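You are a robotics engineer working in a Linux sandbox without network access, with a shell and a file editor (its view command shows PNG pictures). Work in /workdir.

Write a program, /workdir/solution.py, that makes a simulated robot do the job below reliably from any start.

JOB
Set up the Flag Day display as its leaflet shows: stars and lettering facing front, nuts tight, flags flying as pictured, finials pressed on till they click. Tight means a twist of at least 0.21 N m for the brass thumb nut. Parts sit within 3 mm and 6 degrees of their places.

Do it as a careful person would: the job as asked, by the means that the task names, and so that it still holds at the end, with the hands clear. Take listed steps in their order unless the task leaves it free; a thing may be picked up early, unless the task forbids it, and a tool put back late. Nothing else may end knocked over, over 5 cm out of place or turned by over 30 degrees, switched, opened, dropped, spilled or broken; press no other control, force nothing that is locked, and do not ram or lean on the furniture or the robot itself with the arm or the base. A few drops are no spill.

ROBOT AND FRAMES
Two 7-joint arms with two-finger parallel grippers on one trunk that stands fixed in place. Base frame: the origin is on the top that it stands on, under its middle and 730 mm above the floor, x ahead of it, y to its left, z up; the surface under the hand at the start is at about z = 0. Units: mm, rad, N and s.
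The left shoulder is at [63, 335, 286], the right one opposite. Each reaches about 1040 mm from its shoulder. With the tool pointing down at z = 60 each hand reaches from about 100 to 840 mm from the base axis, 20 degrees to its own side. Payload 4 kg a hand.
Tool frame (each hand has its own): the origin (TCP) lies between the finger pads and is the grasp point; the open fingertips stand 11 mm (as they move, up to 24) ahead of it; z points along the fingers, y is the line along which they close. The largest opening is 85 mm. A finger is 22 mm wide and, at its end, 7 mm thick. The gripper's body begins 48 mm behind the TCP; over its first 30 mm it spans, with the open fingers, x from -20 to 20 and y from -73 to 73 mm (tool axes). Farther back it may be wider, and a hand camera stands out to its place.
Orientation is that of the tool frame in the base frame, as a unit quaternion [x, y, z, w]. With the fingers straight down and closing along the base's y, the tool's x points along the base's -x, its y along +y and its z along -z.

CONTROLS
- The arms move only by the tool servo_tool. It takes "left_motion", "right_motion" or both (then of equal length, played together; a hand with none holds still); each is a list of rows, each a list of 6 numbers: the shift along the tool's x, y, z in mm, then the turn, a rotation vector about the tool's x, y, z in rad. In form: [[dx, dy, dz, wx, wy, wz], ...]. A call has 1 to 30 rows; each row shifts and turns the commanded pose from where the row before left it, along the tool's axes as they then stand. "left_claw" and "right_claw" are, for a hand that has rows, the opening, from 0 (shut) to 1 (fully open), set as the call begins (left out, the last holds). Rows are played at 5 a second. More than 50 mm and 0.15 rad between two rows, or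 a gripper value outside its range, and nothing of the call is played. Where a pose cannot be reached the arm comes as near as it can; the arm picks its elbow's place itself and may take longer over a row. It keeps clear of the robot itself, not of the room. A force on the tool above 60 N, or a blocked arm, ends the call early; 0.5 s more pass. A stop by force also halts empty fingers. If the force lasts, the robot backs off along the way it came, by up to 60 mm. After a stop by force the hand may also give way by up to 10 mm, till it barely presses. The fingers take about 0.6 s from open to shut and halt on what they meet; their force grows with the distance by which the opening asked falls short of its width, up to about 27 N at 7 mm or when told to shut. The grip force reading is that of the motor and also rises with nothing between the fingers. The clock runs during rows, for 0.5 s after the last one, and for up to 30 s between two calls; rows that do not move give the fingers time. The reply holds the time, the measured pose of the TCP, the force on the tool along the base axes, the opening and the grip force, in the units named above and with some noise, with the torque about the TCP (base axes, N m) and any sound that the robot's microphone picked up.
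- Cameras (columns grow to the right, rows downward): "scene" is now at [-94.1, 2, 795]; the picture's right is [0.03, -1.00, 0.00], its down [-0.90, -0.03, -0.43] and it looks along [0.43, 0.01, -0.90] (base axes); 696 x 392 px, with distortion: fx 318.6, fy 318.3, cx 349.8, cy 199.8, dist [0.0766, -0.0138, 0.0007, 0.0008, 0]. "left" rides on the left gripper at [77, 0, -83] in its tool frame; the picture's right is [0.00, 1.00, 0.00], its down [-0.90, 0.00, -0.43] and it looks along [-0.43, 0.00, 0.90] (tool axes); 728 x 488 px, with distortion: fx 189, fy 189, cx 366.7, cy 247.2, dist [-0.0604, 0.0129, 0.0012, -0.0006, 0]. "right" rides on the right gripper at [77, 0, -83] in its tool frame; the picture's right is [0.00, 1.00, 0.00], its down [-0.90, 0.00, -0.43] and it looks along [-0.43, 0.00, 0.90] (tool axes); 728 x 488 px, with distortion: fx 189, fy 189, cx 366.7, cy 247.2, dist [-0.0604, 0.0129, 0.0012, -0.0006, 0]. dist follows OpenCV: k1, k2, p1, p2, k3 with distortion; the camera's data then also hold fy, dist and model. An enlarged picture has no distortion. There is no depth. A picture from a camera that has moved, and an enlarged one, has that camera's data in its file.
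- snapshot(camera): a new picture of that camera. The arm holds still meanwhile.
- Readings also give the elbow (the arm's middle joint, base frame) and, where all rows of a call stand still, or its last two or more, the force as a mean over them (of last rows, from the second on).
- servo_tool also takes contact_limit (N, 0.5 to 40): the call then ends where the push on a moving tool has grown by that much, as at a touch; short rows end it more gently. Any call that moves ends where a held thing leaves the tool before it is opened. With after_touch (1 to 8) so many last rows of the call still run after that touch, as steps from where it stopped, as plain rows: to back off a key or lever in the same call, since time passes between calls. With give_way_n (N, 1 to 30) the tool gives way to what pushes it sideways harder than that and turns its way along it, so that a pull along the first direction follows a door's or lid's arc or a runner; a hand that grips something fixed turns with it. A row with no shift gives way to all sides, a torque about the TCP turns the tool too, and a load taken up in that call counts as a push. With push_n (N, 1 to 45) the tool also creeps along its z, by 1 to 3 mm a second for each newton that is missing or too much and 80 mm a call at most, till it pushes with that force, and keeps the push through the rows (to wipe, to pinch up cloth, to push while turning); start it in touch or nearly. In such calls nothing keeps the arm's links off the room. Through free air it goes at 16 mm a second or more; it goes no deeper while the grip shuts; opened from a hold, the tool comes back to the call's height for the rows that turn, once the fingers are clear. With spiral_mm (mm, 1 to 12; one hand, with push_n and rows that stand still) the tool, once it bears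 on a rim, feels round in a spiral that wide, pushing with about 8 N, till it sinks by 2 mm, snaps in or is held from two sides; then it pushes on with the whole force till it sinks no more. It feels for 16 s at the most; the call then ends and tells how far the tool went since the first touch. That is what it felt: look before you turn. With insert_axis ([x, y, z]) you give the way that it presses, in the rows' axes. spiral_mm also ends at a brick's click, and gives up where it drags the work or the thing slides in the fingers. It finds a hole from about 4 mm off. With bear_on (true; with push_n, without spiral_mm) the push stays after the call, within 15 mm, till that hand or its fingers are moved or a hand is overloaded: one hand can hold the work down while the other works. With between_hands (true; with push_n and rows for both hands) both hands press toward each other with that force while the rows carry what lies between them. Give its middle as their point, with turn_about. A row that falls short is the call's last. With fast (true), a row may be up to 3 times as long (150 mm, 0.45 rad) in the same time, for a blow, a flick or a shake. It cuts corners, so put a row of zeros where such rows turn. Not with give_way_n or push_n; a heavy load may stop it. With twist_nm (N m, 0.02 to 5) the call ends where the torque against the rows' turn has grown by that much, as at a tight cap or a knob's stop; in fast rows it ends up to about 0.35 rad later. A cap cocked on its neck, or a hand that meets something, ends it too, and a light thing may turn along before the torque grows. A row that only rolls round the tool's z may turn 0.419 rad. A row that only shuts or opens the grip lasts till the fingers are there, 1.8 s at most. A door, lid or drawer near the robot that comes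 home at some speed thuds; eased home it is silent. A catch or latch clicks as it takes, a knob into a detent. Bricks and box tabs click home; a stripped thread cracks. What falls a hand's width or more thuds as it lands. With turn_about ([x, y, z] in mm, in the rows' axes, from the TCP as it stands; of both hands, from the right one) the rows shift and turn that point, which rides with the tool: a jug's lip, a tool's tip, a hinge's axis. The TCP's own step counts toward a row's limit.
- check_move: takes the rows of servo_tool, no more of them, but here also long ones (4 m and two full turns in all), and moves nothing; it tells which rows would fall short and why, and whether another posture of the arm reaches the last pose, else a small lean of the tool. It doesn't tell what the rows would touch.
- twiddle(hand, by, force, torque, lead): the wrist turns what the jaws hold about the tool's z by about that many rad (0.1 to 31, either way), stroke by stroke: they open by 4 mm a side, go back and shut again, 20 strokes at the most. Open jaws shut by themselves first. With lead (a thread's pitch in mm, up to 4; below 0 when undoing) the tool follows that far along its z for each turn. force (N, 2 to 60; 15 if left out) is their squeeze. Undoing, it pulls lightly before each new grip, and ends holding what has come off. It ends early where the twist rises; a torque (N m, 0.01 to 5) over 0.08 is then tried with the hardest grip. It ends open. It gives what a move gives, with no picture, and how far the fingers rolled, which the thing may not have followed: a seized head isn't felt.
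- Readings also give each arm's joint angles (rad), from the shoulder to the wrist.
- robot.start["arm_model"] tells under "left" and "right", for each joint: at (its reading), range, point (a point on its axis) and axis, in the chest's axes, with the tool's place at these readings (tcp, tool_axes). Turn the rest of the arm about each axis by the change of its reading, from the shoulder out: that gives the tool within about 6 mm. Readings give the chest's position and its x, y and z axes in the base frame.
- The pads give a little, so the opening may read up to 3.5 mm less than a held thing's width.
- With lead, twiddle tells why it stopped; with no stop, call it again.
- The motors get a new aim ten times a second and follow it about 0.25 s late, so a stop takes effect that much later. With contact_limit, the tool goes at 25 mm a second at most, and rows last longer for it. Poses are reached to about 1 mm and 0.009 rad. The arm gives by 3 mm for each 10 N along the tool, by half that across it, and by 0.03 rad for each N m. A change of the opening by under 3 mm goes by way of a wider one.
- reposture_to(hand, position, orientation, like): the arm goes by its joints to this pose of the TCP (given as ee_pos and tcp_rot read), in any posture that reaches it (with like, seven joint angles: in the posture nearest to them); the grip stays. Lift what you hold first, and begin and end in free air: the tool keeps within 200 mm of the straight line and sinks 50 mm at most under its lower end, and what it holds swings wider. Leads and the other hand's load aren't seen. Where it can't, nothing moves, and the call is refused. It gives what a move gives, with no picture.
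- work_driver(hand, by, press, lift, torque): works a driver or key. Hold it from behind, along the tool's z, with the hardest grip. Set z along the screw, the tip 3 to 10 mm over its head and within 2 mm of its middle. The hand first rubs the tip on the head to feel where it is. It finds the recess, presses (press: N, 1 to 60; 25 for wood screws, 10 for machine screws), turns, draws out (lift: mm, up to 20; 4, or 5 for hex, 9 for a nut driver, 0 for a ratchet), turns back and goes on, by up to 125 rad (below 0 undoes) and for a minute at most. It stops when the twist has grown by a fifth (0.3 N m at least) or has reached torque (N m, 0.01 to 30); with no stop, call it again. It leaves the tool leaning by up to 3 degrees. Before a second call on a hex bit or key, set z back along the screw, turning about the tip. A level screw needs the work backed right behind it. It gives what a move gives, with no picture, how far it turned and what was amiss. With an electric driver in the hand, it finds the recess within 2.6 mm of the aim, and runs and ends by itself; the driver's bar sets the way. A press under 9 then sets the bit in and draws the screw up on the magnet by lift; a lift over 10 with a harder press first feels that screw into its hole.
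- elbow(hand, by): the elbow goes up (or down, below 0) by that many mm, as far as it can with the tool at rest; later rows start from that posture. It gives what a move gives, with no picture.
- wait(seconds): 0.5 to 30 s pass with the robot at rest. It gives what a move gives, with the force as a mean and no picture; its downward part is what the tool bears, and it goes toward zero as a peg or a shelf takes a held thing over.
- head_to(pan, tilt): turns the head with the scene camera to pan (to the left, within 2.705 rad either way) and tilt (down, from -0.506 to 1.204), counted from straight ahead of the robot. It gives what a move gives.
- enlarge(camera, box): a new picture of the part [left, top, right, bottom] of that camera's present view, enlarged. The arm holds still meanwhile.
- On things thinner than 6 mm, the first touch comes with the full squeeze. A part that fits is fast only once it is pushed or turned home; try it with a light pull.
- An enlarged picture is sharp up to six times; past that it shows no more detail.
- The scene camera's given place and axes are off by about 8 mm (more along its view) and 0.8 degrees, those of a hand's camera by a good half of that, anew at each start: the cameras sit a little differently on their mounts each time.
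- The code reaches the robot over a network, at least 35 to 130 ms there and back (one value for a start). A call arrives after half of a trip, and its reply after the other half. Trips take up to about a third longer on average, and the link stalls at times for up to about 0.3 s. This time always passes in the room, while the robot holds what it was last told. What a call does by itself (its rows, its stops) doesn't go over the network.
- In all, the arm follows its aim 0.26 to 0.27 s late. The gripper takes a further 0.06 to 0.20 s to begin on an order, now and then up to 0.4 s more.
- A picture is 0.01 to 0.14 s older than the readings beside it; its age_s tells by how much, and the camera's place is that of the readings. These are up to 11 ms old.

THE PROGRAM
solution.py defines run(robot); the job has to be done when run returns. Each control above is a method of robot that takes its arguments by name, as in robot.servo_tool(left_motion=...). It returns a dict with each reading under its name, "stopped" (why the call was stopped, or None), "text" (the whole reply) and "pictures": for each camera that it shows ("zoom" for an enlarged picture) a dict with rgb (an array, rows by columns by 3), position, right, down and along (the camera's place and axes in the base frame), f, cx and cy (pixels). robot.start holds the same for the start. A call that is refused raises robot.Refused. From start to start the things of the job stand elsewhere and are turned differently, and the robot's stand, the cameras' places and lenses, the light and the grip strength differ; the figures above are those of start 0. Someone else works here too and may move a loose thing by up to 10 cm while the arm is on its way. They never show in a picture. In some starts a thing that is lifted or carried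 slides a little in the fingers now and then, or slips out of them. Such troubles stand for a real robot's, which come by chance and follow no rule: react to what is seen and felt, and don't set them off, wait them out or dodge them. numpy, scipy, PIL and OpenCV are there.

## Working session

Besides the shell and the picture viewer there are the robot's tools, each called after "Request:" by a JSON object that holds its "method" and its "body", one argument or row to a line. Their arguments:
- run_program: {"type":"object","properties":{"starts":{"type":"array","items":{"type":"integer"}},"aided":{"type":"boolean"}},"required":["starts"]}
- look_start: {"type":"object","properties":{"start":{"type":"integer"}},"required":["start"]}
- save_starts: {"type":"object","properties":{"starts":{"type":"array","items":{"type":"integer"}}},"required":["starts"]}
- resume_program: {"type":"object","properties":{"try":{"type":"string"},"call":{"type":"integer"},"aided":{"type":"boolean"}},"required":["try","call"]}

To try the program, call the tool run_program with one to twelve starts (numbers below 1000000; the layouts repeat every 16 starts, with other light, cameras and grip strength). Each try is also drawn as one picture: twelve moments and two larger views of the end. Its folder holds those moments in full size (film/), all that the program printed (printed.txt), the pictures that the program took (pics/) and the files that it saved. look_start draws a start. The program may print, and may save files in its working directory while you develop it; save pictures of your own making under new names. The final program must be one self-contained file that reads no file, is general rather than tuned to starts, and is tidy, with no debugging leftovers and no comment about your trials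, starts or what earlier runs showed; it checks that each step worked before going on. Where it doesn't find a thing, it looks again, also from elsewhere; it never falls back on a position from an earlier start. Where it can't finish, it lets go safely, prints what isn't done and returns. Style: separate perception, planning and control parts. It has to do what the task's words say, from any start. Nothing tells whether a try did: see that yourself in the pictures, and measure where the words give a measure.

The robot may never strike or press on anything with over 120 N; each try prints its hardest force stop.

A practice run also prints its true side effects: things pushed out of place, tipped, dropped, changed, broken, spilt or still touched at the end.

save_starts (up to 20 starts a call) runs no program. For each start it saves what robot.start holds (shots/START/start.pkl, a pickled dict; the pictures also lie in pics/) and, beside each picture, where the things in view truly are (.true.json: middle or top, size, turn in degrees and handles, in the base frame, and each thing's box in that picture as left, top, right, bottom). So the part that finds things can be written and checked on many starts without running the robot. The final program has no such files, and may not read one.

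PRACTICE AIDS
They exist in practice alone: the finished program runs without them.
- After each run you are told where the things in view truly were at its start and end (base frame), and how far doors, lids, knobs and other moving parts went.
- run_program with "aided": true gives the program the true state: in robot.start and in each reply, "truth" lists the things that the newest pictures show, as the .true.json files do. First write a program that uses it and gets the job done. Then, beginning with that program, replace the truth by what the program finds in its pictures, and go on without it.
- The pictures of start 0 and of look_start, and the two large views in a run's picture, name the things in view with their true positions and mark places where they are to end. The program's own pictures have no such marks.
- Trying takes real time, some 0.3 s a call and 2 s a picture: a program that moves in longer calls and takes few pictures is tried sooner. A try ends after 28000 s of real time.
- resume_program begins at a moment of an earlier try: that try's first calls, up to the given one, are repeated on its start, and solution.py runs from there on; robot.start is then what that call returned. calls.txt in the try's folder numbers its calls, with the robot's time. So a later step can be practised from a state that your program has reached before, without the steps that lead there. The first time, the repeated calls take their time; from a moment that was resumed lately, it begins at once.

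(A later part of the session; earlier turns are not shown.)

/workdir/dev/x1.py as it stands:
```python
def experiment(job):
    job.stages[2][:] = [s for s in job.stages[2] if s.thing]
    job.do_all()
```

```bash
cd /workdir && wc -l src/*.py dev/tail.py dev/x1.py && cat dev/build.sh && cat src/a_models.py
```

```text
   330 src/a_models.py
   486 src/b_perception.py
   468 src/c_planning.py
   206 src/d_control.py
   562 src/e_job.py
    96 dev/tail.py
     3 dev/x1.py
  2151 total
#!/bin/bash
# build.sh [state.pkl [experiment.py]]
cd /workdir; cat src/[a-e]_*.py dev/tail.py > solution.py
[ -n "$1" ] && echo "RESUME = '/workdir/runs/$1'" >> solution.py
[ -n "$2" ] && cat dev/$2 >> solution.py
python3 -m py_compile solution.py && echo built
"""Sets up the Flag Day display in the order of its leaflet.

Parts of this file: geometry, models of the kit, perception, planning, control, the job.
Lengths are in mm and angles in rad; a pose is a 4 x 4 matrix, in the base frame unless said otherwise.
"""
from contextlib import suppress
from dataclasses import dataclass, field, replace
from itertools import product

import cv2
import numpy as np
from scipy.optimize import linear_sum_assignment
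from scipy.spatial.transform import Rotation

# ======================================================================================
# Geometry
# ======================================================================================

X, Y, Z = np.eye(3)
DEG = np.pi / 180


def frame(position=(0, 0, 0), rotation=np.eye(3)):
    pose = np.eye(4)
    pose[:3, :3], pose[:3, 3] = rotation, position
    return pose


def shift(x=0.0, y=0.0, z=0.0):
    return frame((x, y, z))


def turn(vector):
    return frame(rotation=cv2.Rodrigues(np.asarray(vector, float))[0])


def nudge(twist):
    """The pose for three shifts and a rotation vector."""
    return shift(*twist[:3]) @ turn(twist[3:6])


def inverse(pose):
    return frame(-pose[:3, :3].T @ pose[:3, 3], pose[:3, :3].T)


def carry(pose, points):
    return np.asarray(points, float) @ pose[:3, :3].T + pose[:3, 3]


def carry_each(poses, points):
    """The points as each of the poses carries them: an array of poses by points by 3."""
    return points @ poses[:, :3, :3].transpose(0, 2, 1) + poses[:, None, :3, 3]


def rotation_vector(pose):
    return Rotation.from_matrix(pose[:3, :3]).as_rotvec()


def angle_between(a, b):
    return np.linalg.norm(rotation_vector(inverse(a) @ b))


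def distance(a, b):
    return np.linalg.norm(a[:3, 3] - b[:3, 3])


def blend(a, b, share):
    """The pose at that share of the straight way from a to b."""
    rotation = (a @ turn(share * rotation_vector(inverse(a) @ b)))[:3, :3]
    return frame(a[:3, 3] + share * (b[:3, 3] - a[:3, 3]), rotation)


def from_axes(position, axes):
    left, _, right = np.linalg.svd(np.transpose(axes))
    return frame(position, left @ right)


def on_table(x, y, yaw=0.0):
    return shift(x, y) @ turn(yaw * Z)


def heading(pose):
    return np.arctan2(pose[1, 0], pose[0, 0])


def upright(pose):
    return pose[2, 2] > 0.65


def unit(vector):
    return vector / (np.linalg.norm(vector, axis=-1, keepdims=True) + 1e-12)


@dataclass(eq=False)
class Box:
    pose: np.ndarray
    half: np.ndarray

    @staticmethod
    def spanning(xs, ys, zs):
        ends = np.array([xs, ys, zs], float)
        return Box(frame(ends.mean(axis=1)), np.abs(ends[:, 1] - ends[:, 0]) / 2)

    @staticmethod
    def along(start, end, radius):
        """The box around a link."""
        axis = unit(end - start)
        side = unit(np.cross(axis, (0.01, 1.0, 0.0)))
        pose = from_axes((start + end) / 2, (side, np.cross(axis, side), axis))
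        return Box(pose, radius + Z * np.linalg.norm(end - start) / 2)

    def moved(self, pose):
        return type(self)(pose @ self.pose, self.half)

    def corners(self):
        return carry(self.pose, np.array(list(product((-1, 1), repeat=3))) * self.half)

    def gaps(self, points):
        """How far the points lie outside the box; below zero inside it."""
        return signed_length(np.abs(carry(inverse(self.pose), points)) - self.half)

    def crossing(self, eye, points):
        """At which shares of the way from the eye to each point the ray enters and leaves the box."""
        back = inverse(self.pose)
        start = carry(back, eye)
        ray = carry(back, points) - start + 1e-9
        a, b = (-self.half - start) / ray, (self.half - start) / ray
        return np.minimum(a, b).max(axis=1), np.minimum(np.maximum(a, b).min(axis=1), 0.995)

    def hides(self, eye, points):
        enter, leave = self.crossing(eye, points)
        return (0 < enter) & (enter < leave)


class Drum(Box):
    """The cylinder about y that fits into the box."""

    def gaps(self, points):
        local = carry(inverse(self.pose), points)
        beyond = np.stack([np.hypot(local[..., 0], local[..., 2]), np.abs(local[..., 1])], axis=-1) - self.half[:2]
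        return signed_length(beyond)

    def hides(self, eye, points):
        shares = np.linspace(*self.crossing(eye, points), 12, axis=1)
        inside = self.gaps(eye + shares[..., None] * (points - eye)[:, None]) < 0
        return super().hides(eye, points) & inside.any(axis=1)


def signed_length(beyond):
    return np.linalg.norm(np.maximum(beyond, 0), axis=-1) + np.minimum(beyond.max(axis=-1), 0)


def ring(radius, z=0.0, count=36):
    angle = np.linspace(0, 2 * np.pi, count, endpoint=False)
    return np.c_[radius * np.cos(angle), radius * np.sin(angle), np.full(count, z)]


def lathe(*profile, count=36):
    """The points of a convex body of revolution, from (z, radius) pairs."""
    return np.vstack([ring(radius, z, count) for z, radius in profile])


def block(xs, ys, zs):
    return Box.spanning(xs, ys, zs).corners()


def balls(radius, xs, ys, zs):
    return np.array([(*centre, radius) for centre in product(xs, ys, zs)], float)


# ======================================================================================
# Models of the kit, the room and the hand
# A part's origin is the middle of its underside; x runs to the display's right, y to its back.
# ======================================================================================

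FOOT_TOP, PLINTH_HEIGHT, EAR_HEIGHT, DOME_RADIUS = 17.8, 12.0, 14.0, 64.0
STUD_X, STUD_Y, STUD_TOP, STUD_HOLE = 98.0, 12.0, 54.0, 3.65
SLOT_Y, SLOT_HALF, SLOT_DEPTH = -40.0, (50.6, 3.3), 12.0
PLAQUE_HALF, PLAQUE_HEIGHT, HOLDER_FLOOR, HOLDER_TOP = 50.0, 42.0, 5.0, 16.0
NUT_HEIGHT, THREAD_LENGTH, THREAD_PITCH, TIGHT = 14.0, 7.3, 1.0, 0.21
FINIAL_HEIGHT, FINIAL_SOCKET = 34.0, 10.0
STAFF_RADIUS, SOCKET_RADIUS, SOCKET_DEPTH, RACK_FLOOR, RACK_TOP = 4.0, 4.2, 30.0, 10.0, 36.0
STAFF_LENGTH = {"white": 180.0, "blue": 165.0, "red": 150.0}
BANNER_LENGTH, BANNER_HEIGHT, BANNER_DROP = 74.0, 48.0, 16.0
SAG = 2 * DEG       # a flag leans this much towards its banner, in the rack and in its socket
RACK_PITCH, RACK_ORDER = 56.0, ("white", "blue", "blue", "red", "red")
LEAFLET_HALF, LEAFLET_SLANT, LEAFLET_LEAN = 210.0, 297.0, 25 * DEG

# The arch's sockets in the leaflet's order: staff colour, lean to the right, y. Banners fly to the side they lean to.
SOCKETS = [("white", 0.0, 15.0), ("blue", 22 * DEG, 0.0), ("blue", -22 * DEG, 0.0),
           ("red", 44 * DEG, -15.0), ("red", -44 * DEG, -15.0)]


def socket_mouth(lean, y):
    """A socket's mouth in the arch's frame, with z out of the socket and x the way its banner flies."""
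    return shift(y=y) @ turn(lean * Y) @ shift(z=DOME_RADIUS) @ turn((np.pi if lean < 0 else 0.0) * Z)


def sagged(pose, pivot):
    """A flag's pose once it has leant over about that height of its staff."""
    return pose @ shift(z=pivot) @ turn(SAG * Y) @ shift(z=-pivot)


def rack_slot(number):
    """Where a flag stands in the rack, whose origin is under the first flag and whose x is the way the banners fly."""
    return sagged(shift(0, -number * RACK_PITCH, RACK_FLOOR), 100)


@dataclass(eq=False)
class Shape:
    """What a kind of thing looks like and how much room it takes, in its own frame."""
    name: str
    colour: str
    pieces: list                                    # convex point sets that make up its outline
    boxes: list                                     # its bulk as an obstacle
    balls: np.ndarray = None                        # its bulk when carried
    holes: list = field(default_factory=list)       # rims of dark holes, anticlockwise seen from outside
    rests: list = field(default_factory=lambda: [np.eye(4)])   # the ways it can lie on the table
    period: float = 2 * np.pi                       # the turn about z after which its outline repeats


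def foot_shape():
    dx, dy = SLOT_HALF
    slot = np.array([(x, SLOT_Y + y, FOOT_TOP) for x, y in ((-dx, -dy), (dx, -dy), (dx, dy), (-dx, dy))])
    studs = [Box.spanning((x - 3, x + 3), (STUD_Y - 3, STUD_Y + 3), (FOOT_TOP, STUD_TOP)) for x in (-STUD_X, STUD_X)]
    body = Box.spanning((-125, 125), (-55, 55), (0, FOOT_TOP))
    return Shape("foot", "iron", [body.corners()], [body] + studs, holes=[slot], period=np.pi)


def stud_holes(z):
    return [ring(STUD_HOLE, z) + (x, 0, 0) for x in (-STUD_X, STUD_X)]


def plinth_shape():
    body = Box.spanning((-116, 116), (-29, 29), (0, PLINTH_HEIGHT))
    return Shape("plinth", "red", [body.corners()], [body], balls(7, np.linspace(-110, 110, 15), (-23, 0, 23), [7]),
                 stud_holes(PLINTH_HEIGHT), period=np.pi)


def arch_shape():
    angle = np.linspace(0, np.pi, 41)
    dome = np.array([(DOME_RADIUS * np.cos(a), y, DOME_RADIUS * np.sin(a)) for a in angle for y in (-27, 27)])
    ears = Box.spanning((-112, 112), (-18, 18), (0, EAR_HEIGHT))
    drum = Drum(np.eye(4), np.array([DOME_RADIUS, 27, DOME_RADIUS]))
    sockets = [carry(socket_mouth(lean, y), ring(SOCKET_RADIUS, -1.8)) for _, lean, y in SOCKETS]
    bulk = np.vstack([balls(8, np.linspace(-105, 105, 15), (-11, 11), [8]), balls(14, (-48, -16, 16, 48), (-14, 14), [15]),
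                      balls(24, (-20, 20), [0], [38])])
    return Shape("arch", "blue", [dome, ears.corners()], [ears, drum], bulk, stud_holes(EAR_HEIGHT) + sockets,
                 period=np.pi)


def nut_shape():
    wheel = carry(turn(15 * DEG * Z), lathe((3.3, 14), (NUT_HEIGHT - 0.3, 14), (NUT_HEIGHT, 13.7), count=12))
    return Shape("nut", "gold", [wheel], [Box.spanning((-12, 12), (-12, 12), (0, NUT_HEIGHT))],
                 balls(7, (-6, 6), (-6, 6), [7]), period=30 * DEG)


def plaque_shape(hidden=0.0):
    body = Box.spanning((-50, 50), (-3, 3), (hidden, PLAQUE_HEIGHT))
    return Shape("plaque", "white", [body.corners()], [body], balls(4, np.linspace(-46, 46, 9), [0], (4, 21, 38)),
                 rests=[shift(z=HOLDER_FLOOR)], period=np.pi)


def flag_shape(colour):
    top, r = STAFF_LENGTH[colour], STAFF_RADIUS
    staff = lathe((0, r - 1), (1, r), (top - 1, r), (top, r - 1))
    low, high = top - BANNER_DROP - BANNER_HEIGHT, top - BANNER_DROP
    boxes = [Box.spanning((-r, r), (-r, r), (0, top)), Box.spanning((r, r + BANNER_LENGTH), (-1, 1), (low, high))]
    bulk = np.vstack([balls(r, [0], [0], np.linspace(r, top - r, 16)),
                      balls(4, np.linspace(12, BANNER_LENGTH, 6), [0], np.linspace(low + 4, high - 4, 4))])
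    return Shape(colour + " flag", colour, [staff], boxes, bulk, rests=[shift(z=RACK_FLOOR)])


def finial_shape():
    pieces = [lathe((0, 7.5), (13.5, 7.5), (15, 5.5)),
              lathe((16, 5.5), (18, 7.3), (20, 8.0), (23, 7.4), (27, 5.4), (31, 3.1), (FINIAL_HEIGHT, 1.0))]
    return Shape("finial", "gold", pieces, [Box.spanning((-7, 7), (-7, 7), (0, FINIAL_HEIGHT))],
                 balls(7, [0], [0], (7, 17, 27)), period=0.0)


def leaflet_shape():
    sheet = Box.spanning((-LEAFLET_HALF, LEAFLET_HALF), (0, 3), (0, LEAFLET_SLANT)).moved(turn(-LEAFLET_LEAN * X))
    prop = Box.spanning((-LEAFLET_HALF, LEAFLET_HALF), (70, 190), (0, 150))
    return Shape("leaflet", "white", [sheet.corners()], [sheet, prop])


FOOT, PLINTH, ARCH, NUT, FINIAL, LEAFLET = (make() for make in (foot_shape, plinth_shape, arch_shape, nut_shape,
                                                                finial_shape, leaflet_shape))
PLAQUE, PLAQUE_IN_HOLDER = plaque_shape(), plaque_shape(HOLDER_TOP - HOLDER_FLOOR)
FLAGS = {colour: flag_shape(colour) for colour in STAFF_LENGTH}

KIT = {PLINTH: 1, ARCH: 1, NUT: 2, PLAQUE: 1, FINIAL: 5} | {shape: RACK_ORDER.count(colour) for colour, shape in FLAGS.items()}

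RACK = Box.spanning((-27, 21), (-4 * RACK_PITCH - 33, 33), (0, RACK_TOP))
HOLDER = Box.spanning((-62, 62), (-18, 18), (0, HOLDER_TOP))

TOOL_DOWN = turn(np.pi * Y)
FULL_OPENING, WRIST_BACK, CAMERA_AT = 85.0, 309.0, (77.0, 0.0, -83.0)
TRUNK = [Box.spanning((-50, 50), (-50, 50), (0, 45)), Box.spanning((-110, 92), (-27, 27), (60, 112)),
         Box.spanning((-18, 18), (-18, 18), (0, 720)).moved(shift(-8, 0, 110) @ turn(-16 * DEG * Y)),
         Box.spanning((-220, -50), (-70, 70), (740, 900))]


def fingertip(opening):
    """How far the fingertips stand ahead of the TCP."""
    return np.interp(opening, (0, 15, 29, 45, 59, 72, 85), (24.3, 24.4, 23.7, 21.8, 19.0, 15.5, 11.0))


def hand_balls(opening):
    """The bulk of the gripper with its cameras, in the tool frame."""
    tip, y = fingertip(opening), opening / 2

    def pair(radius, xs, side, zs):
        return balls(radius, xs, (-side, side), zs)

    return np.vstack([pair(3.5, (-7.5, 0, 7.5), y + 3.5, [tip - 3.5]), pair(6, (-5, 5), y + 6, (tip - 11, tip - 21, tip - 31)),
                      pair(9, (-4, 4), y + 19, [tip - 48]), pair(9, (-9, 9), y + 4, [tip - 50]),
                      pair(13, [0], 31 + 0.65 * y, [tip - 65]), pair(14, [0], 45 + y / 3, [-68]), pair(21, [0], 14, [-69]),
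                      pair(17, [-42], 10, (-93, -114)), pair(25, [81], 8, [-101]), pair(27, [55], 26, [-160]),
                      balls(41, [0], [0], (-108, -140))])


def hand_boxes(opening):
    """What the hand hides from its own camera, in the tool frame."""
    tip, y = fingertip(opening), opening / 2
    boxes = [Box.spanning((-21, 21), (-45, 45), (-85, -48))]
    for side in (-1, 1):
        boxes.append(Box.spanning((-12, 12), (side * (y + 0.3), side * (y + 13)), (tip - 40, tip + 0.7)))
        boxes.append(Box.spanning((-19, 19), (side * (y + 0.3), side * (y + 40)), (-80, tip - 33)))
    return boxes
```

```bash
cd /workdir && cat src/e_job.py | head -520
```

```text
# ======================================================================================
# The job
# ======================================================================================

def around(pose, shape, margin):
    """The corners of the room that the shape takes in that pose, and a margin."""
    points = carry(pose, np.vstack([box.corners() for box in shape.boxes]))
    return np.vstack([points + margin * way for way in np.vstack([np.eye(3), -np.eye(3)])])


def square(centre, half, top=0.0):
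    return block((centre[0] - half, centre[0] + half), (centre[1] - half, centre[1] + half), (0, top))


def boxes_of(things):
    return [box for thing in things for box in thing.boxes()]


class Workplace:
    """The robot at its table: gets the hands about and keeps what is known of the room up to date."""

    def __init__(self, robot):
        self.link = Link(robot)
        self.head, self.hands = Head(self.link), {side: Hand(self.link, side) for side in ("left", "right")}
        self.hand = None        # the hand that is at work; the other one is parked
        columns = [hand.arm.boxes(hand.posture)[0] for hand in self.hands.values()]
        self.room = Room(columns, min(-430.0, self.hands["right"].rightmost() - 12))

    # ---- Getting about ----

    def obstacles(self, hand=None):
        other = next(other for other in self.hands.values() if other is not (hand or self.hand))
        return self.room.boxes() + other.arm.boxes(other.posture)

    def travel(self, goal, posture):
        self.hand.travel(goal, posture, self.obstacles())

    def park(self, hand):
        if np.abs(hand.posture - hand.arm.parked)[:6].max() > 0.1:
            hand.travel(hand.arm.forward(hand.arm.parked[None])[0][0], hand.arm.parked, self.obstacles(hand))

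    def take_over(self, side):
        """Brings that hand into play."""
        if self.hand is not self.hands[side]:
            if self.hand:
                self.park(self.hand)
            self.hand = self.hands[side]
        if not self.hand.calibrated:
            self.calibrate()

    def go_to_view(self, target, span, **wishes):
        if not self.hand.load:
            self.hand.set_fingers(FULL_OPENING)
        tool, posture, cost = best_viewpoint(self.hand.arm, target, span, self.hand.bulk(), self.obstacles(), **wishes)
        if not np.isfinite(cost):
            raise Setback("no place to look from")
        self.travel(tool, posture)

    # ---- Looking ----

    def look(self, points, screens=()):
        """A view from the working hand that knows what stands in the way."""
        fixed = TRUNK + [leaflet.boxes()[0] for leaflet in self.room.leaflets] + self.room.stands[:2]
        return self.hand.look(points, fixed + list(screens))

    def find_foot(self):
        """Finds the foot and the leaflets with the head's camera."""
        for pan in (-0.15, 0.3, -0.6):
            view = self.head.look(pan)
            leaflets = [Thing(LEAFLET, pose) for pose in find_leaflets(view)]
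            view.screens = TRUNK + [box for hand in self.hands.values() for box in hand.arm.boxes(hand.posture)]
            view.screens += [leaflet.boxes()[0] for leaflet in leaflets]
            fits = [fit for _, fit in find_on_table(view, [FOOT], lambda point: 100 < point[0] < 650)]
            if fits and leaflets:
                self.room.foot, self.room.leaflets = Thing(FOOT, max(fits, key=lambda fit: fit.count).pose), leaflets
                return
        raise Setback("the foot is not in sight")

    def calibrate(self):
        """Measures where the hand's camera really sits, and where the foot is, from views around the foot."""
        hand, foot, views = self.hand, self.room.foot, []
        span = max([260] + [box.corners()[:, 2].max() + 170 for box in boxes_of(self.room.mounted)])
        for offset, azimuth in ((0, -90), (-75, 180), (75, 180), (0, 90)):
            self.go_to_view(foot.pose[:3, 3] + offset * Y, span, azimuth=azimuth * DEG)
            if hand.camera.wood is None:
                hand.look()
            views.append(self.look(around(foot.pose, FOOT, 30), boxes_of(self.room.mounted)))
        guesses = [fit.pose for view in views[1:3] for _, fit in find_on_table(view, [FOOT])] if not self.room.mounted else []
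        guess = min(guesses, key=lambda pose: distance(pose, foot.pose), default=foot.pose)
        fit, mount = fit_mount(views, hand.mount, guess)
        for view in views:
            view.pose = view.tool @ mount
        pose = face_by_holes(FOOT, views, fit.pose) if not self.room.mounted else fit.pose
        if not fit.holds(0.6) or pose is None:
            raise Setback("the foot is not clear in the pictures")
        fit, hand.mount = fit_mount(views, mount, pose)
        trace("calibrated", fit.pose, fit)
        hand.calibrated = True
        self.room.move_foot(fit.pose)

    def refind_display(self):
        """Looks for the foot, with what is mounted on it, around where it was."""
        top = [thing for thing in [self.room.foot] + self.room.mounted if thing.shape in (FOOT, PLINTH, ARCH)][-1]
        raised = replace(top.shape, rests=[shift(z=top.pose[2, 3])])
        for azimuth in (180, 90, -90):
            self.go_to_view(top.pose[:3, 3], 420, azimuth=azimuth * DEG)
            screens = [box.moved(self.hand.held) for box in self.hand.load.boxes] if self.hand.load else []
            view = self.look(square(top.pose[:3, 3], 240), screens)
            for _, fit in find_on_table(view, [raised], lambda point: np.linalg.norm(point - top.pose[:3, 3]) < 170):
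                pose = min((fit.pose, fit.pose @ turn(np.pi * Z)), key=lambda option: angle_between(option, top.pose))
                return self.room.move_foot(pose @ inverse(top.pose) @ self.room.foot.pose)
        raise Setback("the display is not in sight")

    def on_free_table(self, point):
        behind = any(y > 0 and abs(x) < LEAFLET_HALF for x, y, _ in (carry(inverse(leaflet.pose), point) for leaflet in self.room.leaflets))
        near = 30 < point[0] < 720 and point[1] < self.room.foot.pose[1, 3] + 580
        return near and not behind and self.room.foot.boxes()[0].gaps(point) > 5

    def note(self, outline, fit, view):
        """Enters a loose part that was seen, or sharpens what is known of it."""
        shape, pose = PLAQUE if outline is PLAQUE_IN_HOLDER else outline, fit.pose
        if shape is ARCH:
            pose = face_by_holes(ARCH, [view], pose)
        if outline is PLAQUE_IN_HOLDER:
            pose = face_by_lettering([view], pose)
        same = [thing for thing in self.room.known(shape) if distance(thing.pose, fit.pose) < 12]
        if pose is not None and all(thing.certainty < fit.score for thing in same):
            self.room.loose = [thing for thing in self.room.loose if thing not in same] + [Thing(shape, pose, fit.score, outline)]
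            if outline is PLAQUE_IN_HOLDER:
                self.room.add_stand(HOLDER.moved(pose @ shift(z=-HOLDER_FLOOR)))

    def scan(self, centre, azimuth=None):
        """Looks at the table around that spot and notes the loose parts on it."""
        self.go_to_view(centre * (1, 1, 0), 330, azimuth=azimuth)
        view = self.look(square(centre, 170), boxes_of(self.room.mounted))
        for outlines in ([PLINTH], [ARCH], [NUT, FINIAL], [PLAQUE_IN_HOLDER]):
            if self.room.missing(PLAQUE if outlines[0] is PLAQUE_IN_HOLDER else outlines[-1], self.room.mounted):
                for outline, fit in find_on_table(view, outlines, self.on_free_table):
                    trace("seen", outline.name, fit.pose, fit)
                    self.note(outline, fit, view)

    def scan_rack(self):
        centre, views = self.room.foot.pose[:3, 3] - 270 * Y, []
        for dx in (90, -90):
            self.go_to_view(centre + (dx, 110, 100), 300, azimuth=-90 * DEG)
            views.append(self.look(square(centre, 190, 190), boxes_of(self.room.mounted)))
        rack, votes = find_rack(views, np.arange(60, 620, 2.0), np.arange(centre[1] - 220, centre[1] + 150, 2.0), RACK_ORDER)
        trace("rack", rack, votes)
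        if votes.max() < 0.3:
            raise Setback("no flag is seen in the rack")
        self.room.loose = [thing for thing in self.room.loose if thing.shape not in FLAGS.values()]
        self.room.loose += [Thing(FLAGS[colour], rack @ rack_slot(k)) for k, colour in enumerate(RACK_ORDER) if votes[k] > 0.3]
        self.room.add_stand(RACK.moved(rack))
        self.room.right_limit = min(self.room.right_limit, RACK.moved(rack).corners()[:, 1].min() - 105)

    def search(self, shapes, near, most=None):
        """Scans the table from that spot outwards, and from two sides, till all parts of these shapes are known."""
        foot = self.room.foot.pose[:3, 3]
        spots = [np.array([x, foot[1] + dy, 0.0]) for x, dy in product((190, 420), (-220, -20, 180, 380))]
        spots = [near] + sorted(spots, key=lambda spot: np.linalg.norm(spot - near))
        for azimuth, spot in list(product((None, 90 * DEG), spots))[:most]:
            if any(self.room.missing(shape, self.room.things()) for shape in shapes):
                with suppress(Setback):
                    self.scan(spot, azimuth)

    def survey(self):
        for hand in self.hands.values():
            self.park(hand)
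        self.find_foot()
        self.take_over("right")
        foot = self.room.foot.pose[:3, 3]
        for dx, dy in ((110, 0), (-130, 0), (-40, 250)):
            self.scan(foot + (dx, dy, 0))
        self.scan_rack()
        self.search((PLINTH, ARCH, NUT, PLAQUE, FINIAL), foot + (-100, 100, 0), most=6)
        for thing in self.room.things():
            trace(thing.shape.name, thing.pose, thing.certainty)

    def look_again(self, shape, near):
        if shape in FLAGS.values():
            self.scan_rack()
        else:
            self.search([shape], near)

    def sight_flag(self, flag):
        """Where a mounted flag really is and how its banner flies; None if it is not there."""
        banner, normal = flag.boxes()[1].pose[:3, 3], self.room.foot.pose[:3, 1]
        for attempt in range(3):
            if attempt or not self.hand.sees(flag.boxes()[1].corners(), normal):
                self.go_to_view(banner, 190 + 40 * attempt, across=normal, azimuth=(None, 90 * DEG, -90 * DEG)[attempt])
            view = self.look(around(flag.pose, flag.shape, 15), boxes_of(thing for thing in self.room.mounted if thing is not flag))
            fit = fit_pose(flag.shape, [view], flag.pose, flag.pose @ shift(z=SOCKET_DEPTH / 2), (0.4, 0.4, 3, 0.02, 0.02, 0), 6)
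            pose, agreement = find_banner(flag.shape, view, fit.pose)
            trace("flag", fit, inverse(flag.pose) @ pose, agreement, show=(view, flag.shape, fit.pose))
            if fit.holds(0.4) and agreement > 0.45:
                return pose
        return None


class Handling:
    """Takes one part, in the working hand, from where it lies to the seat of its step."""
    PECKS = 24

    def __init__(self, place, step):
        self.place, self.room, self.hand = place, place.room, place.hand
        self.step, self.shape = step, step.shape
        self.like = np.eye(4)       # how the part is to be turned in its seat, among the turns that are alike
        self.source = None          # the part as it lay
        self.way_out = Z            # the way the hand came in

    def goal(self):
        return self.step.goal() @ self.like

    def offset(self):
        """Where the held part is, in the frame of its seat."""
        return inverse(self.goal()) @ self.hand.held

    def tool_for(self, offset):
        return self.goal() @ offset @ inverse(self.hand.in_hand)

    # ---- Taking and letting go ----

    def fetch(self, plan):
        hand, thing = self.hand, plan.thing
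        hand.set_fingers(self.step.width + self.step.play)
        self.place.travel(plan.pick.hover, plan.pick.posture)
        self.room.loose.remove(thing)
        view = self.place.look(around(thing.pose, self.shape, 12), boxes_of(self.room.mounted))
        if self.shape in FLAGS.values() and upright(thing.pose):
            view.screens += self.room.stands + thing.boxes()[1:]
            fit, needed = fit_staff(self.shape, [view], plan.pick.part, 3, 6), 0.4
        else:
            fit, needed = fit_on_table(thing.outline or self.shape, [view], plan.pick.part, 8), 0.62
        trace("pick", self.step.name, plan.pick.part, fit, show=(view, self.shape, fit.pose))
        if not fit.holds(needed) or distance(fit.pose, thing.pose) > 8:
            raise Setback(f"the part for the {self.step.name} is not where it was")
        goal, self.way_out = fit.pose @ plan.grip, unit(plan.pick.hover[:3, 3] - (plan.pick.part @ plan.grip)[:3, 3])
        hand.feel_towards(goal, 6.0)
        if distance(hand.tool, goal) > 4:
            raise Setback(f"the fingers met something on their way to the part for the {self.step.name}")
        hand.squeeze()
        if not hand.holds(self.step.width):
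            raise Setback(f"the fingers missed the part for the {self.step.name}")
        self.source = replace(thing, pose=fit.pose)
        hand.load, hand.in_hand = self.shape, frame((inverse(hand.tool) @ goal)[:3, 3] * (1, 0, 1)) @ inverse(plan.grip)
        hand.move_by(self.source.way_out(), 10.0)

    def let_go(self):
        self.hand.set_fingers(max(self.step.width, self.hand.opening) + 5)
        self.hand.load = None
        self.hand.move_by(HOVER * self.way_out)

    def put_back(self):
        """Sets the held part down where it was taken from."""
        depth = np.linalg.norm(self.source.way_out()) - 14
        back = Handling(self.place, replace(self.step, base=None, seat=self.source.pose, entry=depth))
        back.hover()
        if depth:
            back.enter(np.eye(4), 4.0)
        self.hand.feel_towards(back.tool_for(shift(z=-8)), 4.0, 1.5)
        back.let_go()
        self.room.loose.append(self.source)

    # ---- Measuring ----

    def measure_grip(self, slack=2.0):
        """Measures how the part sits in the fingers; slack is how far it may have slid along its own z.
        Returns how far that is from what was thought."""
        hand, shape, before = self.hand, self.shape, self.hand.held
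        if not hand.holds(self.step.width):
            raise Setback(f"the {self.step.name} slipped out of the fingers")
        pads, screens = carry(hand.tool, (fingertip(self.step.width) - 8) * Z), boxes_of(self.room.mounted)
        if shape in FLAGS.values():
            screens, slack = screens + [Box.spanning((-12, 12), (-6, 6), (-20, 24)).moved(hand.tool)], min(slack, 0.5)
        view = self.place.look(around(before, shape, 8), screens)
        fit = fit_held(shape, view, view.tool @ hand.in_hand, pads, slack)
        trace("in hand", fit, show=(view, shape, fit.pose))
        if not fit.holds(0.4, 0.1):
            view = self.place.look(around(before, shape, 0.4 * np.ptp(around(before, shape, 20), axis=0).max()), screens)
            fit = search_held(shape, view, view.tool @ hand.in_hand, pads, slack)
            trace("searched in hand", inverse(before) @ fit.pose, fit, show=(view, shape, fit.pose))
        if not fit.holds(0.4):
            raise Setback(f"the {self.step.name} is not seen in the fingers")
        hand.in_hand = inverse(view.tool) @ fit.pose
        return np.linalg.norm(around(hand.held, shape, 0) - around(before, shape, 0), axis=1).max()

    def measure_base(self):
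        """Measures the part that this one goes on, in the same pose of the hand. Returns whether it is there."""
        if not self.step.base:
            return True
        base = self.step.base.thing
        screens = [box.moved(self.hand.held) for box in self.shape.boxes]
        screens += boxes_of(thing for thing in self.room.mounted if thing is not base and (base.shape is FOOT or thing.shape is not PLINTH))
        if base.shape in FLAGS.values():
            view = self.place.look(carry(self.goal(), block((-25, 25), (-25, 25), (-60, 30))), screens + base.boxes()[1:])
            fit = fit_staff(base.shape, [view], base.pose, 0.4, 6)
        else:
            view = self.place.look(around(base.pose, base.shape, 10), screens)
            fit = fit_pose(base.shape, [view], base.pose, base.pose, (1, 1, 0, 0, 0, 0.01), 4)
        trace("base", fit, show=(view, base.shape, fit.pose))
        if fit.holds(0.45) and base.shape is FOOT:
            self.room.move_foot(fit.pose)
        elif fit.holds(0.45):
            base.pose = fit.pose
        return fit.holds(0.45)

    def hover(self):
        """Brings the held part over its seat, and measures both there."""
        for _ in range(4):
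            reach = seat_reaches(self.hand.arm, self.step, [inverse(self.hand.in_hand)], self.place.obstacles())[0]
            if not np.isfinite(reach.cost):
                raise Setback(f"the {self.step.name} cannot be seated as it is held")
            self.like, self.way_out = inverse(self.step.goal()) @ reach.part, self.step.goal()[:3, 2]
            self.place.travel(reach.hover, reach.posture)
            if self.measure_grip() > 9:
                continue
            if self.measure_base():
                return
            self.place.refind_display()
        raise Setback(f"the {self.step.name} cannot be brought over its seat")

    # ---- Seating ----

    def enter(self, stance, depth):
        """Feels the held part, in that pose relative to its seat, into the seat's mouth and that much deeper."""
        hand, mouth, search = self.hand, self.step.entry, HoleSearch()

        def tool_at(height):
            return self.tool_for(stance @ shift(*search.aim, height))

        hand.feel_towards(tool_at(mouth + 3), 4.0)
        for peck in range(self.PECKS):
            top = tool_at((inverse(stance) @ self.offset())[2, 3] + 1.5 * (peck > 0))
            rows = rows_between(hand.aim, top, 3.0) + [STILL] + rows_between(top, tool_at(mouth - depth - 2.5), 0.8)
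            hand.play(rows[:29] + [STILL], contact_limit=3.0)
            *spot, height = (inverse(stance) @ self.offset())[:3, 3]
            trace("enter", search.aim, inverse(stance) @ self.offset())
            if height < mouth - depth:
                return
            search.missed_at(np.array(spot))
            if peck in (1, 9) or not hand.holds(self.step.width):
                hand.in_hand = hand.in_hand @ shift(z=mouth - height)
                self.measure_grip(0.4)
                self.measure_base()
                search = HoleSearch()
        raise Setback(f"the {self.step.name} does not go in")

    def slide_home(self):
        for _ in range(4):
            if self.offset()[2, 3] > 6:
                self.hand.feel_towards(self.tool_for(shift(z=3)), 6.0, 2.5)
            touched = self.hand.feel_towards(self.tool_for(shift(z=min(self.offset()[2, 3], 0) - 5)), 4.0, 0.8)["stopped"]
            trace("home", self.offset())
            if touched and self.offset()[2, 3] < 2.5:
                return
            if self.offset()[2, 3] < -8:
                break
        if not touched or self.offset()[2, 3] > 9:
            raise Setback(f"the {self.step.name} does not come home")

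    def slot_in(self):
        """Sets the plaque in with its held end first, and draws that end against the end of the slot."""
        hand, end = self.hand, np.sign(inverse(self.hand.in_hand)[0, 3]) * X

        def slanted(inset, height, angle):
            return frame((PLAQUE_HALF - inset) * end + height * Z) @ turn(angle * np.cross(Z, end)) @ frame(-PLAQUE_HALF * end)

        self.enter(slanted(6, 0, 6 * DEG), 4.0)
        for height, angle in ((5, 6 * DEG), (1, 0.0)):
            inset = PLAQUE_HALF - carry(inverse(self.goal()) @ hand.aim @ hand.in_hand, PLAQUE_HALF * end) @ end
            hand.feel_towards(self.tool_for(slanted(inset + 0.5, height, angle)), 4.0, 1.0)
            hand.feel_towards(frame((inset + 5) * self.goal()[:3, :3] @ end) @ hand.aim, 2.5, 0.8)
            trace("drawn", self.offset())

    def press_on(self):
        """Presses the finial on till it clicks: as it is held, and if it slides in the fingers, on its point."""
        hand, clicks = self.hand, self.place.link.clicks
        for force in (11.0, 18.0):
            hand.feel_towards(self.tool_for(shift(z=-5)), force, 0.8)
            trace("pressed", force, self.offset())
            if self.place.link.clicks > clicks:
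                return
        hand.set_fingers(self.step.width + 5)
        hand.load, tips = None, hand.tool @ shift(z=fingertip(0))
        over = self.goal() @ shift(z=FINIAL_HEIGHT + 14)
        hand.glide(frame(over[:3, 3] - tips[:3, 3]) @ hand.aim, 10.0)
        hand.squeeze()
        hand.feel_towards(frame(-22 * self.way_out) @ hand.aim, 22.0, 0.8)
        if self.place.link.clicks == clicks:
            raise Setback(f"the {self.step.name} does not click")

    def screw_down(self):
        """Turns the nut, which is held on the start of its thread, stroke by stroke till it is tight."""
        hand, width, goal, lead = self.hand, self.step.width, self.goal(), THREAD_PITCH / (2 * np.pi)
        back, forth = free_roll(hand.arm, hand.posture, hand_balls(width + 9) + (0, 0, -3, 0), self.place.obstacles())
        trace("roll", back, forth)
        if forth - back < 0.7:
            raise Setback(f"no room to turn the {self.step.name}")
        first = [self.tool_for(shift(z=THREAD_LENGTH - 0.5 - lead * roll) @ turn(-roll * Z))
                 for roll in np.arange(0, min(forth, 3.0) + 0.01, 0.13)]
        hand.play(rows_through([hand.aim] + first))
        turned = roll = 0.13 * (len(first) - 1)
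        hand.load, seated = None, False
        for _ in range(int(75 / (forth - back)) + 3):
            height = 0.0 if seated else max(THREAD_LENGTH - lead * turned, 0.0)
            start = goal @ shift(z=height) @ turn(-back * Z) @ grip_at((0, 0, 2.3), 0, 0, width).tool
            there = hand.aim @ turn((back - roll) * Z)
            hand.play([STILL] * 2 + rolling_rows(back - roll) + rows_between(there, start, 5.0), width + 8)
            if seated:
                hand.squeeze()
                twists = []
                for _ in range(int(min(2.4, forth - back) / 0.15)):
                    hand.play(rolling_rows(0.15), 0.0)
                    twists.append(-hand.reading("torque") @ hand.tool[:3, 2])
                trace("twists", np.array(twists))
                if max(twists) > TIGHT:
                    return
                roll, seated = back + 0.15 * len(twists), False
            else:
                reply = hand.play([STILL] * 3 + rolling_rows(forth - back, min(height, lead * (forth - back))), 0.0, twist_nm=0.16)
                roll = back + (-heading(inverse(goal @ turn(-back * Z)) @ hand.tool @ TOOL_DOWN) + 0.3) % (2 * np.pi) - 0.3
                turned, seated = turned + roll - back, bool(reply["stopped"])
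                trace("stroke", turned, hand.posture, hand.reading("elbow"))
                if not hand.holds(width):
                    raise Setback(f"the {self.step.name} is not on its stud")
        raise Setback(f"the {self.step.name} does not get tight")

    def insert(self):
        if self.shape is PLAQUE:
            self.slot_in()
        elif self.shape is NUT:
            self.enter(np.eye(4), 1.3)
            self.screw_down()
        elif self.shape is FINIAL:
            self.enter(np.eye(4), 3.0)
            self.press_on()
        else:
            self.enter(np.eye(4), 6.0)
            self.slide_home()

    def back_out(self):
        """Draws the held part out of its seat, if it is in or near it."""
        x, y, height = self.offset()[:3, 3]
        if np.hypot(x, y) < 25 and -30 < height < self.step.entry + 15:
            self.hand.feel_towards(frame((self.step.entry + 20 - height) * self.way_out) @ self.hand.aim, 10.0)

    def seat(self):
        for attempt in range(3):
            try:
                self.hover()
                checkpoint(self.place, step=self.step, like=self.like)
                return self.insert()
            except Setback as setback:
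                trace("setback while seating:", setback)
                if not self.hand.load or not self.hand.holds(self.step.width):
                    raise
                self.back_out()
        raise Setback(f"the {self.step.name} cannot be seated")

    def inspect(self):
        """Checks that the part sits in its place, and enters it as mounted; or else, if it is there at all, as loose."""
        goal = self.goal()
        if self.shape in FLAGS.values():
            self.room.mounted.append(thing := Thing(self.shape, sagged(goal, SOCKET_DEPTH / 2)))
            try:
                pose = self.place.sight_flag(thing)
            finally:
                self.room.mounted.remove(thing)
        else:
            screens = boxes_of(thing for thing in [self.room.foot] + self.room.mounted if self.shape is not PLINTH)
            view = self.place.look(around(goal, self.shape, 12), screens)
            sigma = (2, 0.3, 6, 0.02, 0.08, 0) if self.shape is PLAQUE else (0.6, 0.6, 4, 0.02, 0.02, 0.2 * (self.shape is NUT))
            fit = fit_pose(self.shape, [view], goal, goal, sigma, 6)
            trace("inspect", self.step.name, goal, fit, show=(view, self.shape, fit.pose))
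            pose = fit.pose if fit.holds(0.3) else None
        true_state(self.place, self.step)
        if pose is None:
            raise Setback(f"the {self.step.name} is not seen in its place")
        if (inverse(goal) @ pose)[2, 3] > 2.8 or angle_between(goal, pose) > 4 * DEG and self.shape not in (NUT, FINIAL):
            trace("MISPLACED", inverse(goal) @ pose)
        self.step.thing = Thing(self.shape, pose if self.shape in FLAGS.values() else goal)
        self.room.mounted.append(self.step.thing)

    def break_off(self):
        """After a setback: frees the hand, and returns the spot near which the part should be."""
        hand = self.hand
        if hand.load and hand.holds(self.step.width):
            self.put_back()
        else:
            hand.load = None
            hand.set_fingers(max(self.step.width, hand.opening) + 5)
            hand.feel_towards(frame(40 * self.way_out) @ hand.aim, 10.0)
        return hand.tool[:3, 3] * (1, 1, 0)


class Job:
    """Goes through the leaflet's steps, and tries again after setbacks."""
    SETBACKS = 6        # in a row

    def __init__(self, robot):
        self.place = Workplace(robot)
        self.foot, self.stages = leaflet_steps()
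        self.handling = None
        self.last_spot = None       # where a part was last missed

    def persist(self, action):
        for remaining in reversed(range(self.SETBACKS)):
            try:
                return action()
            except Setback as setback:
                trace("SETBACK", setback)
                if self.handling:
                    handling, self.handling = self.handling, None
                    self.last_spot = handling.break_off()
                if not remaining:
                    raise

    def do_one_of(self, steps):
```

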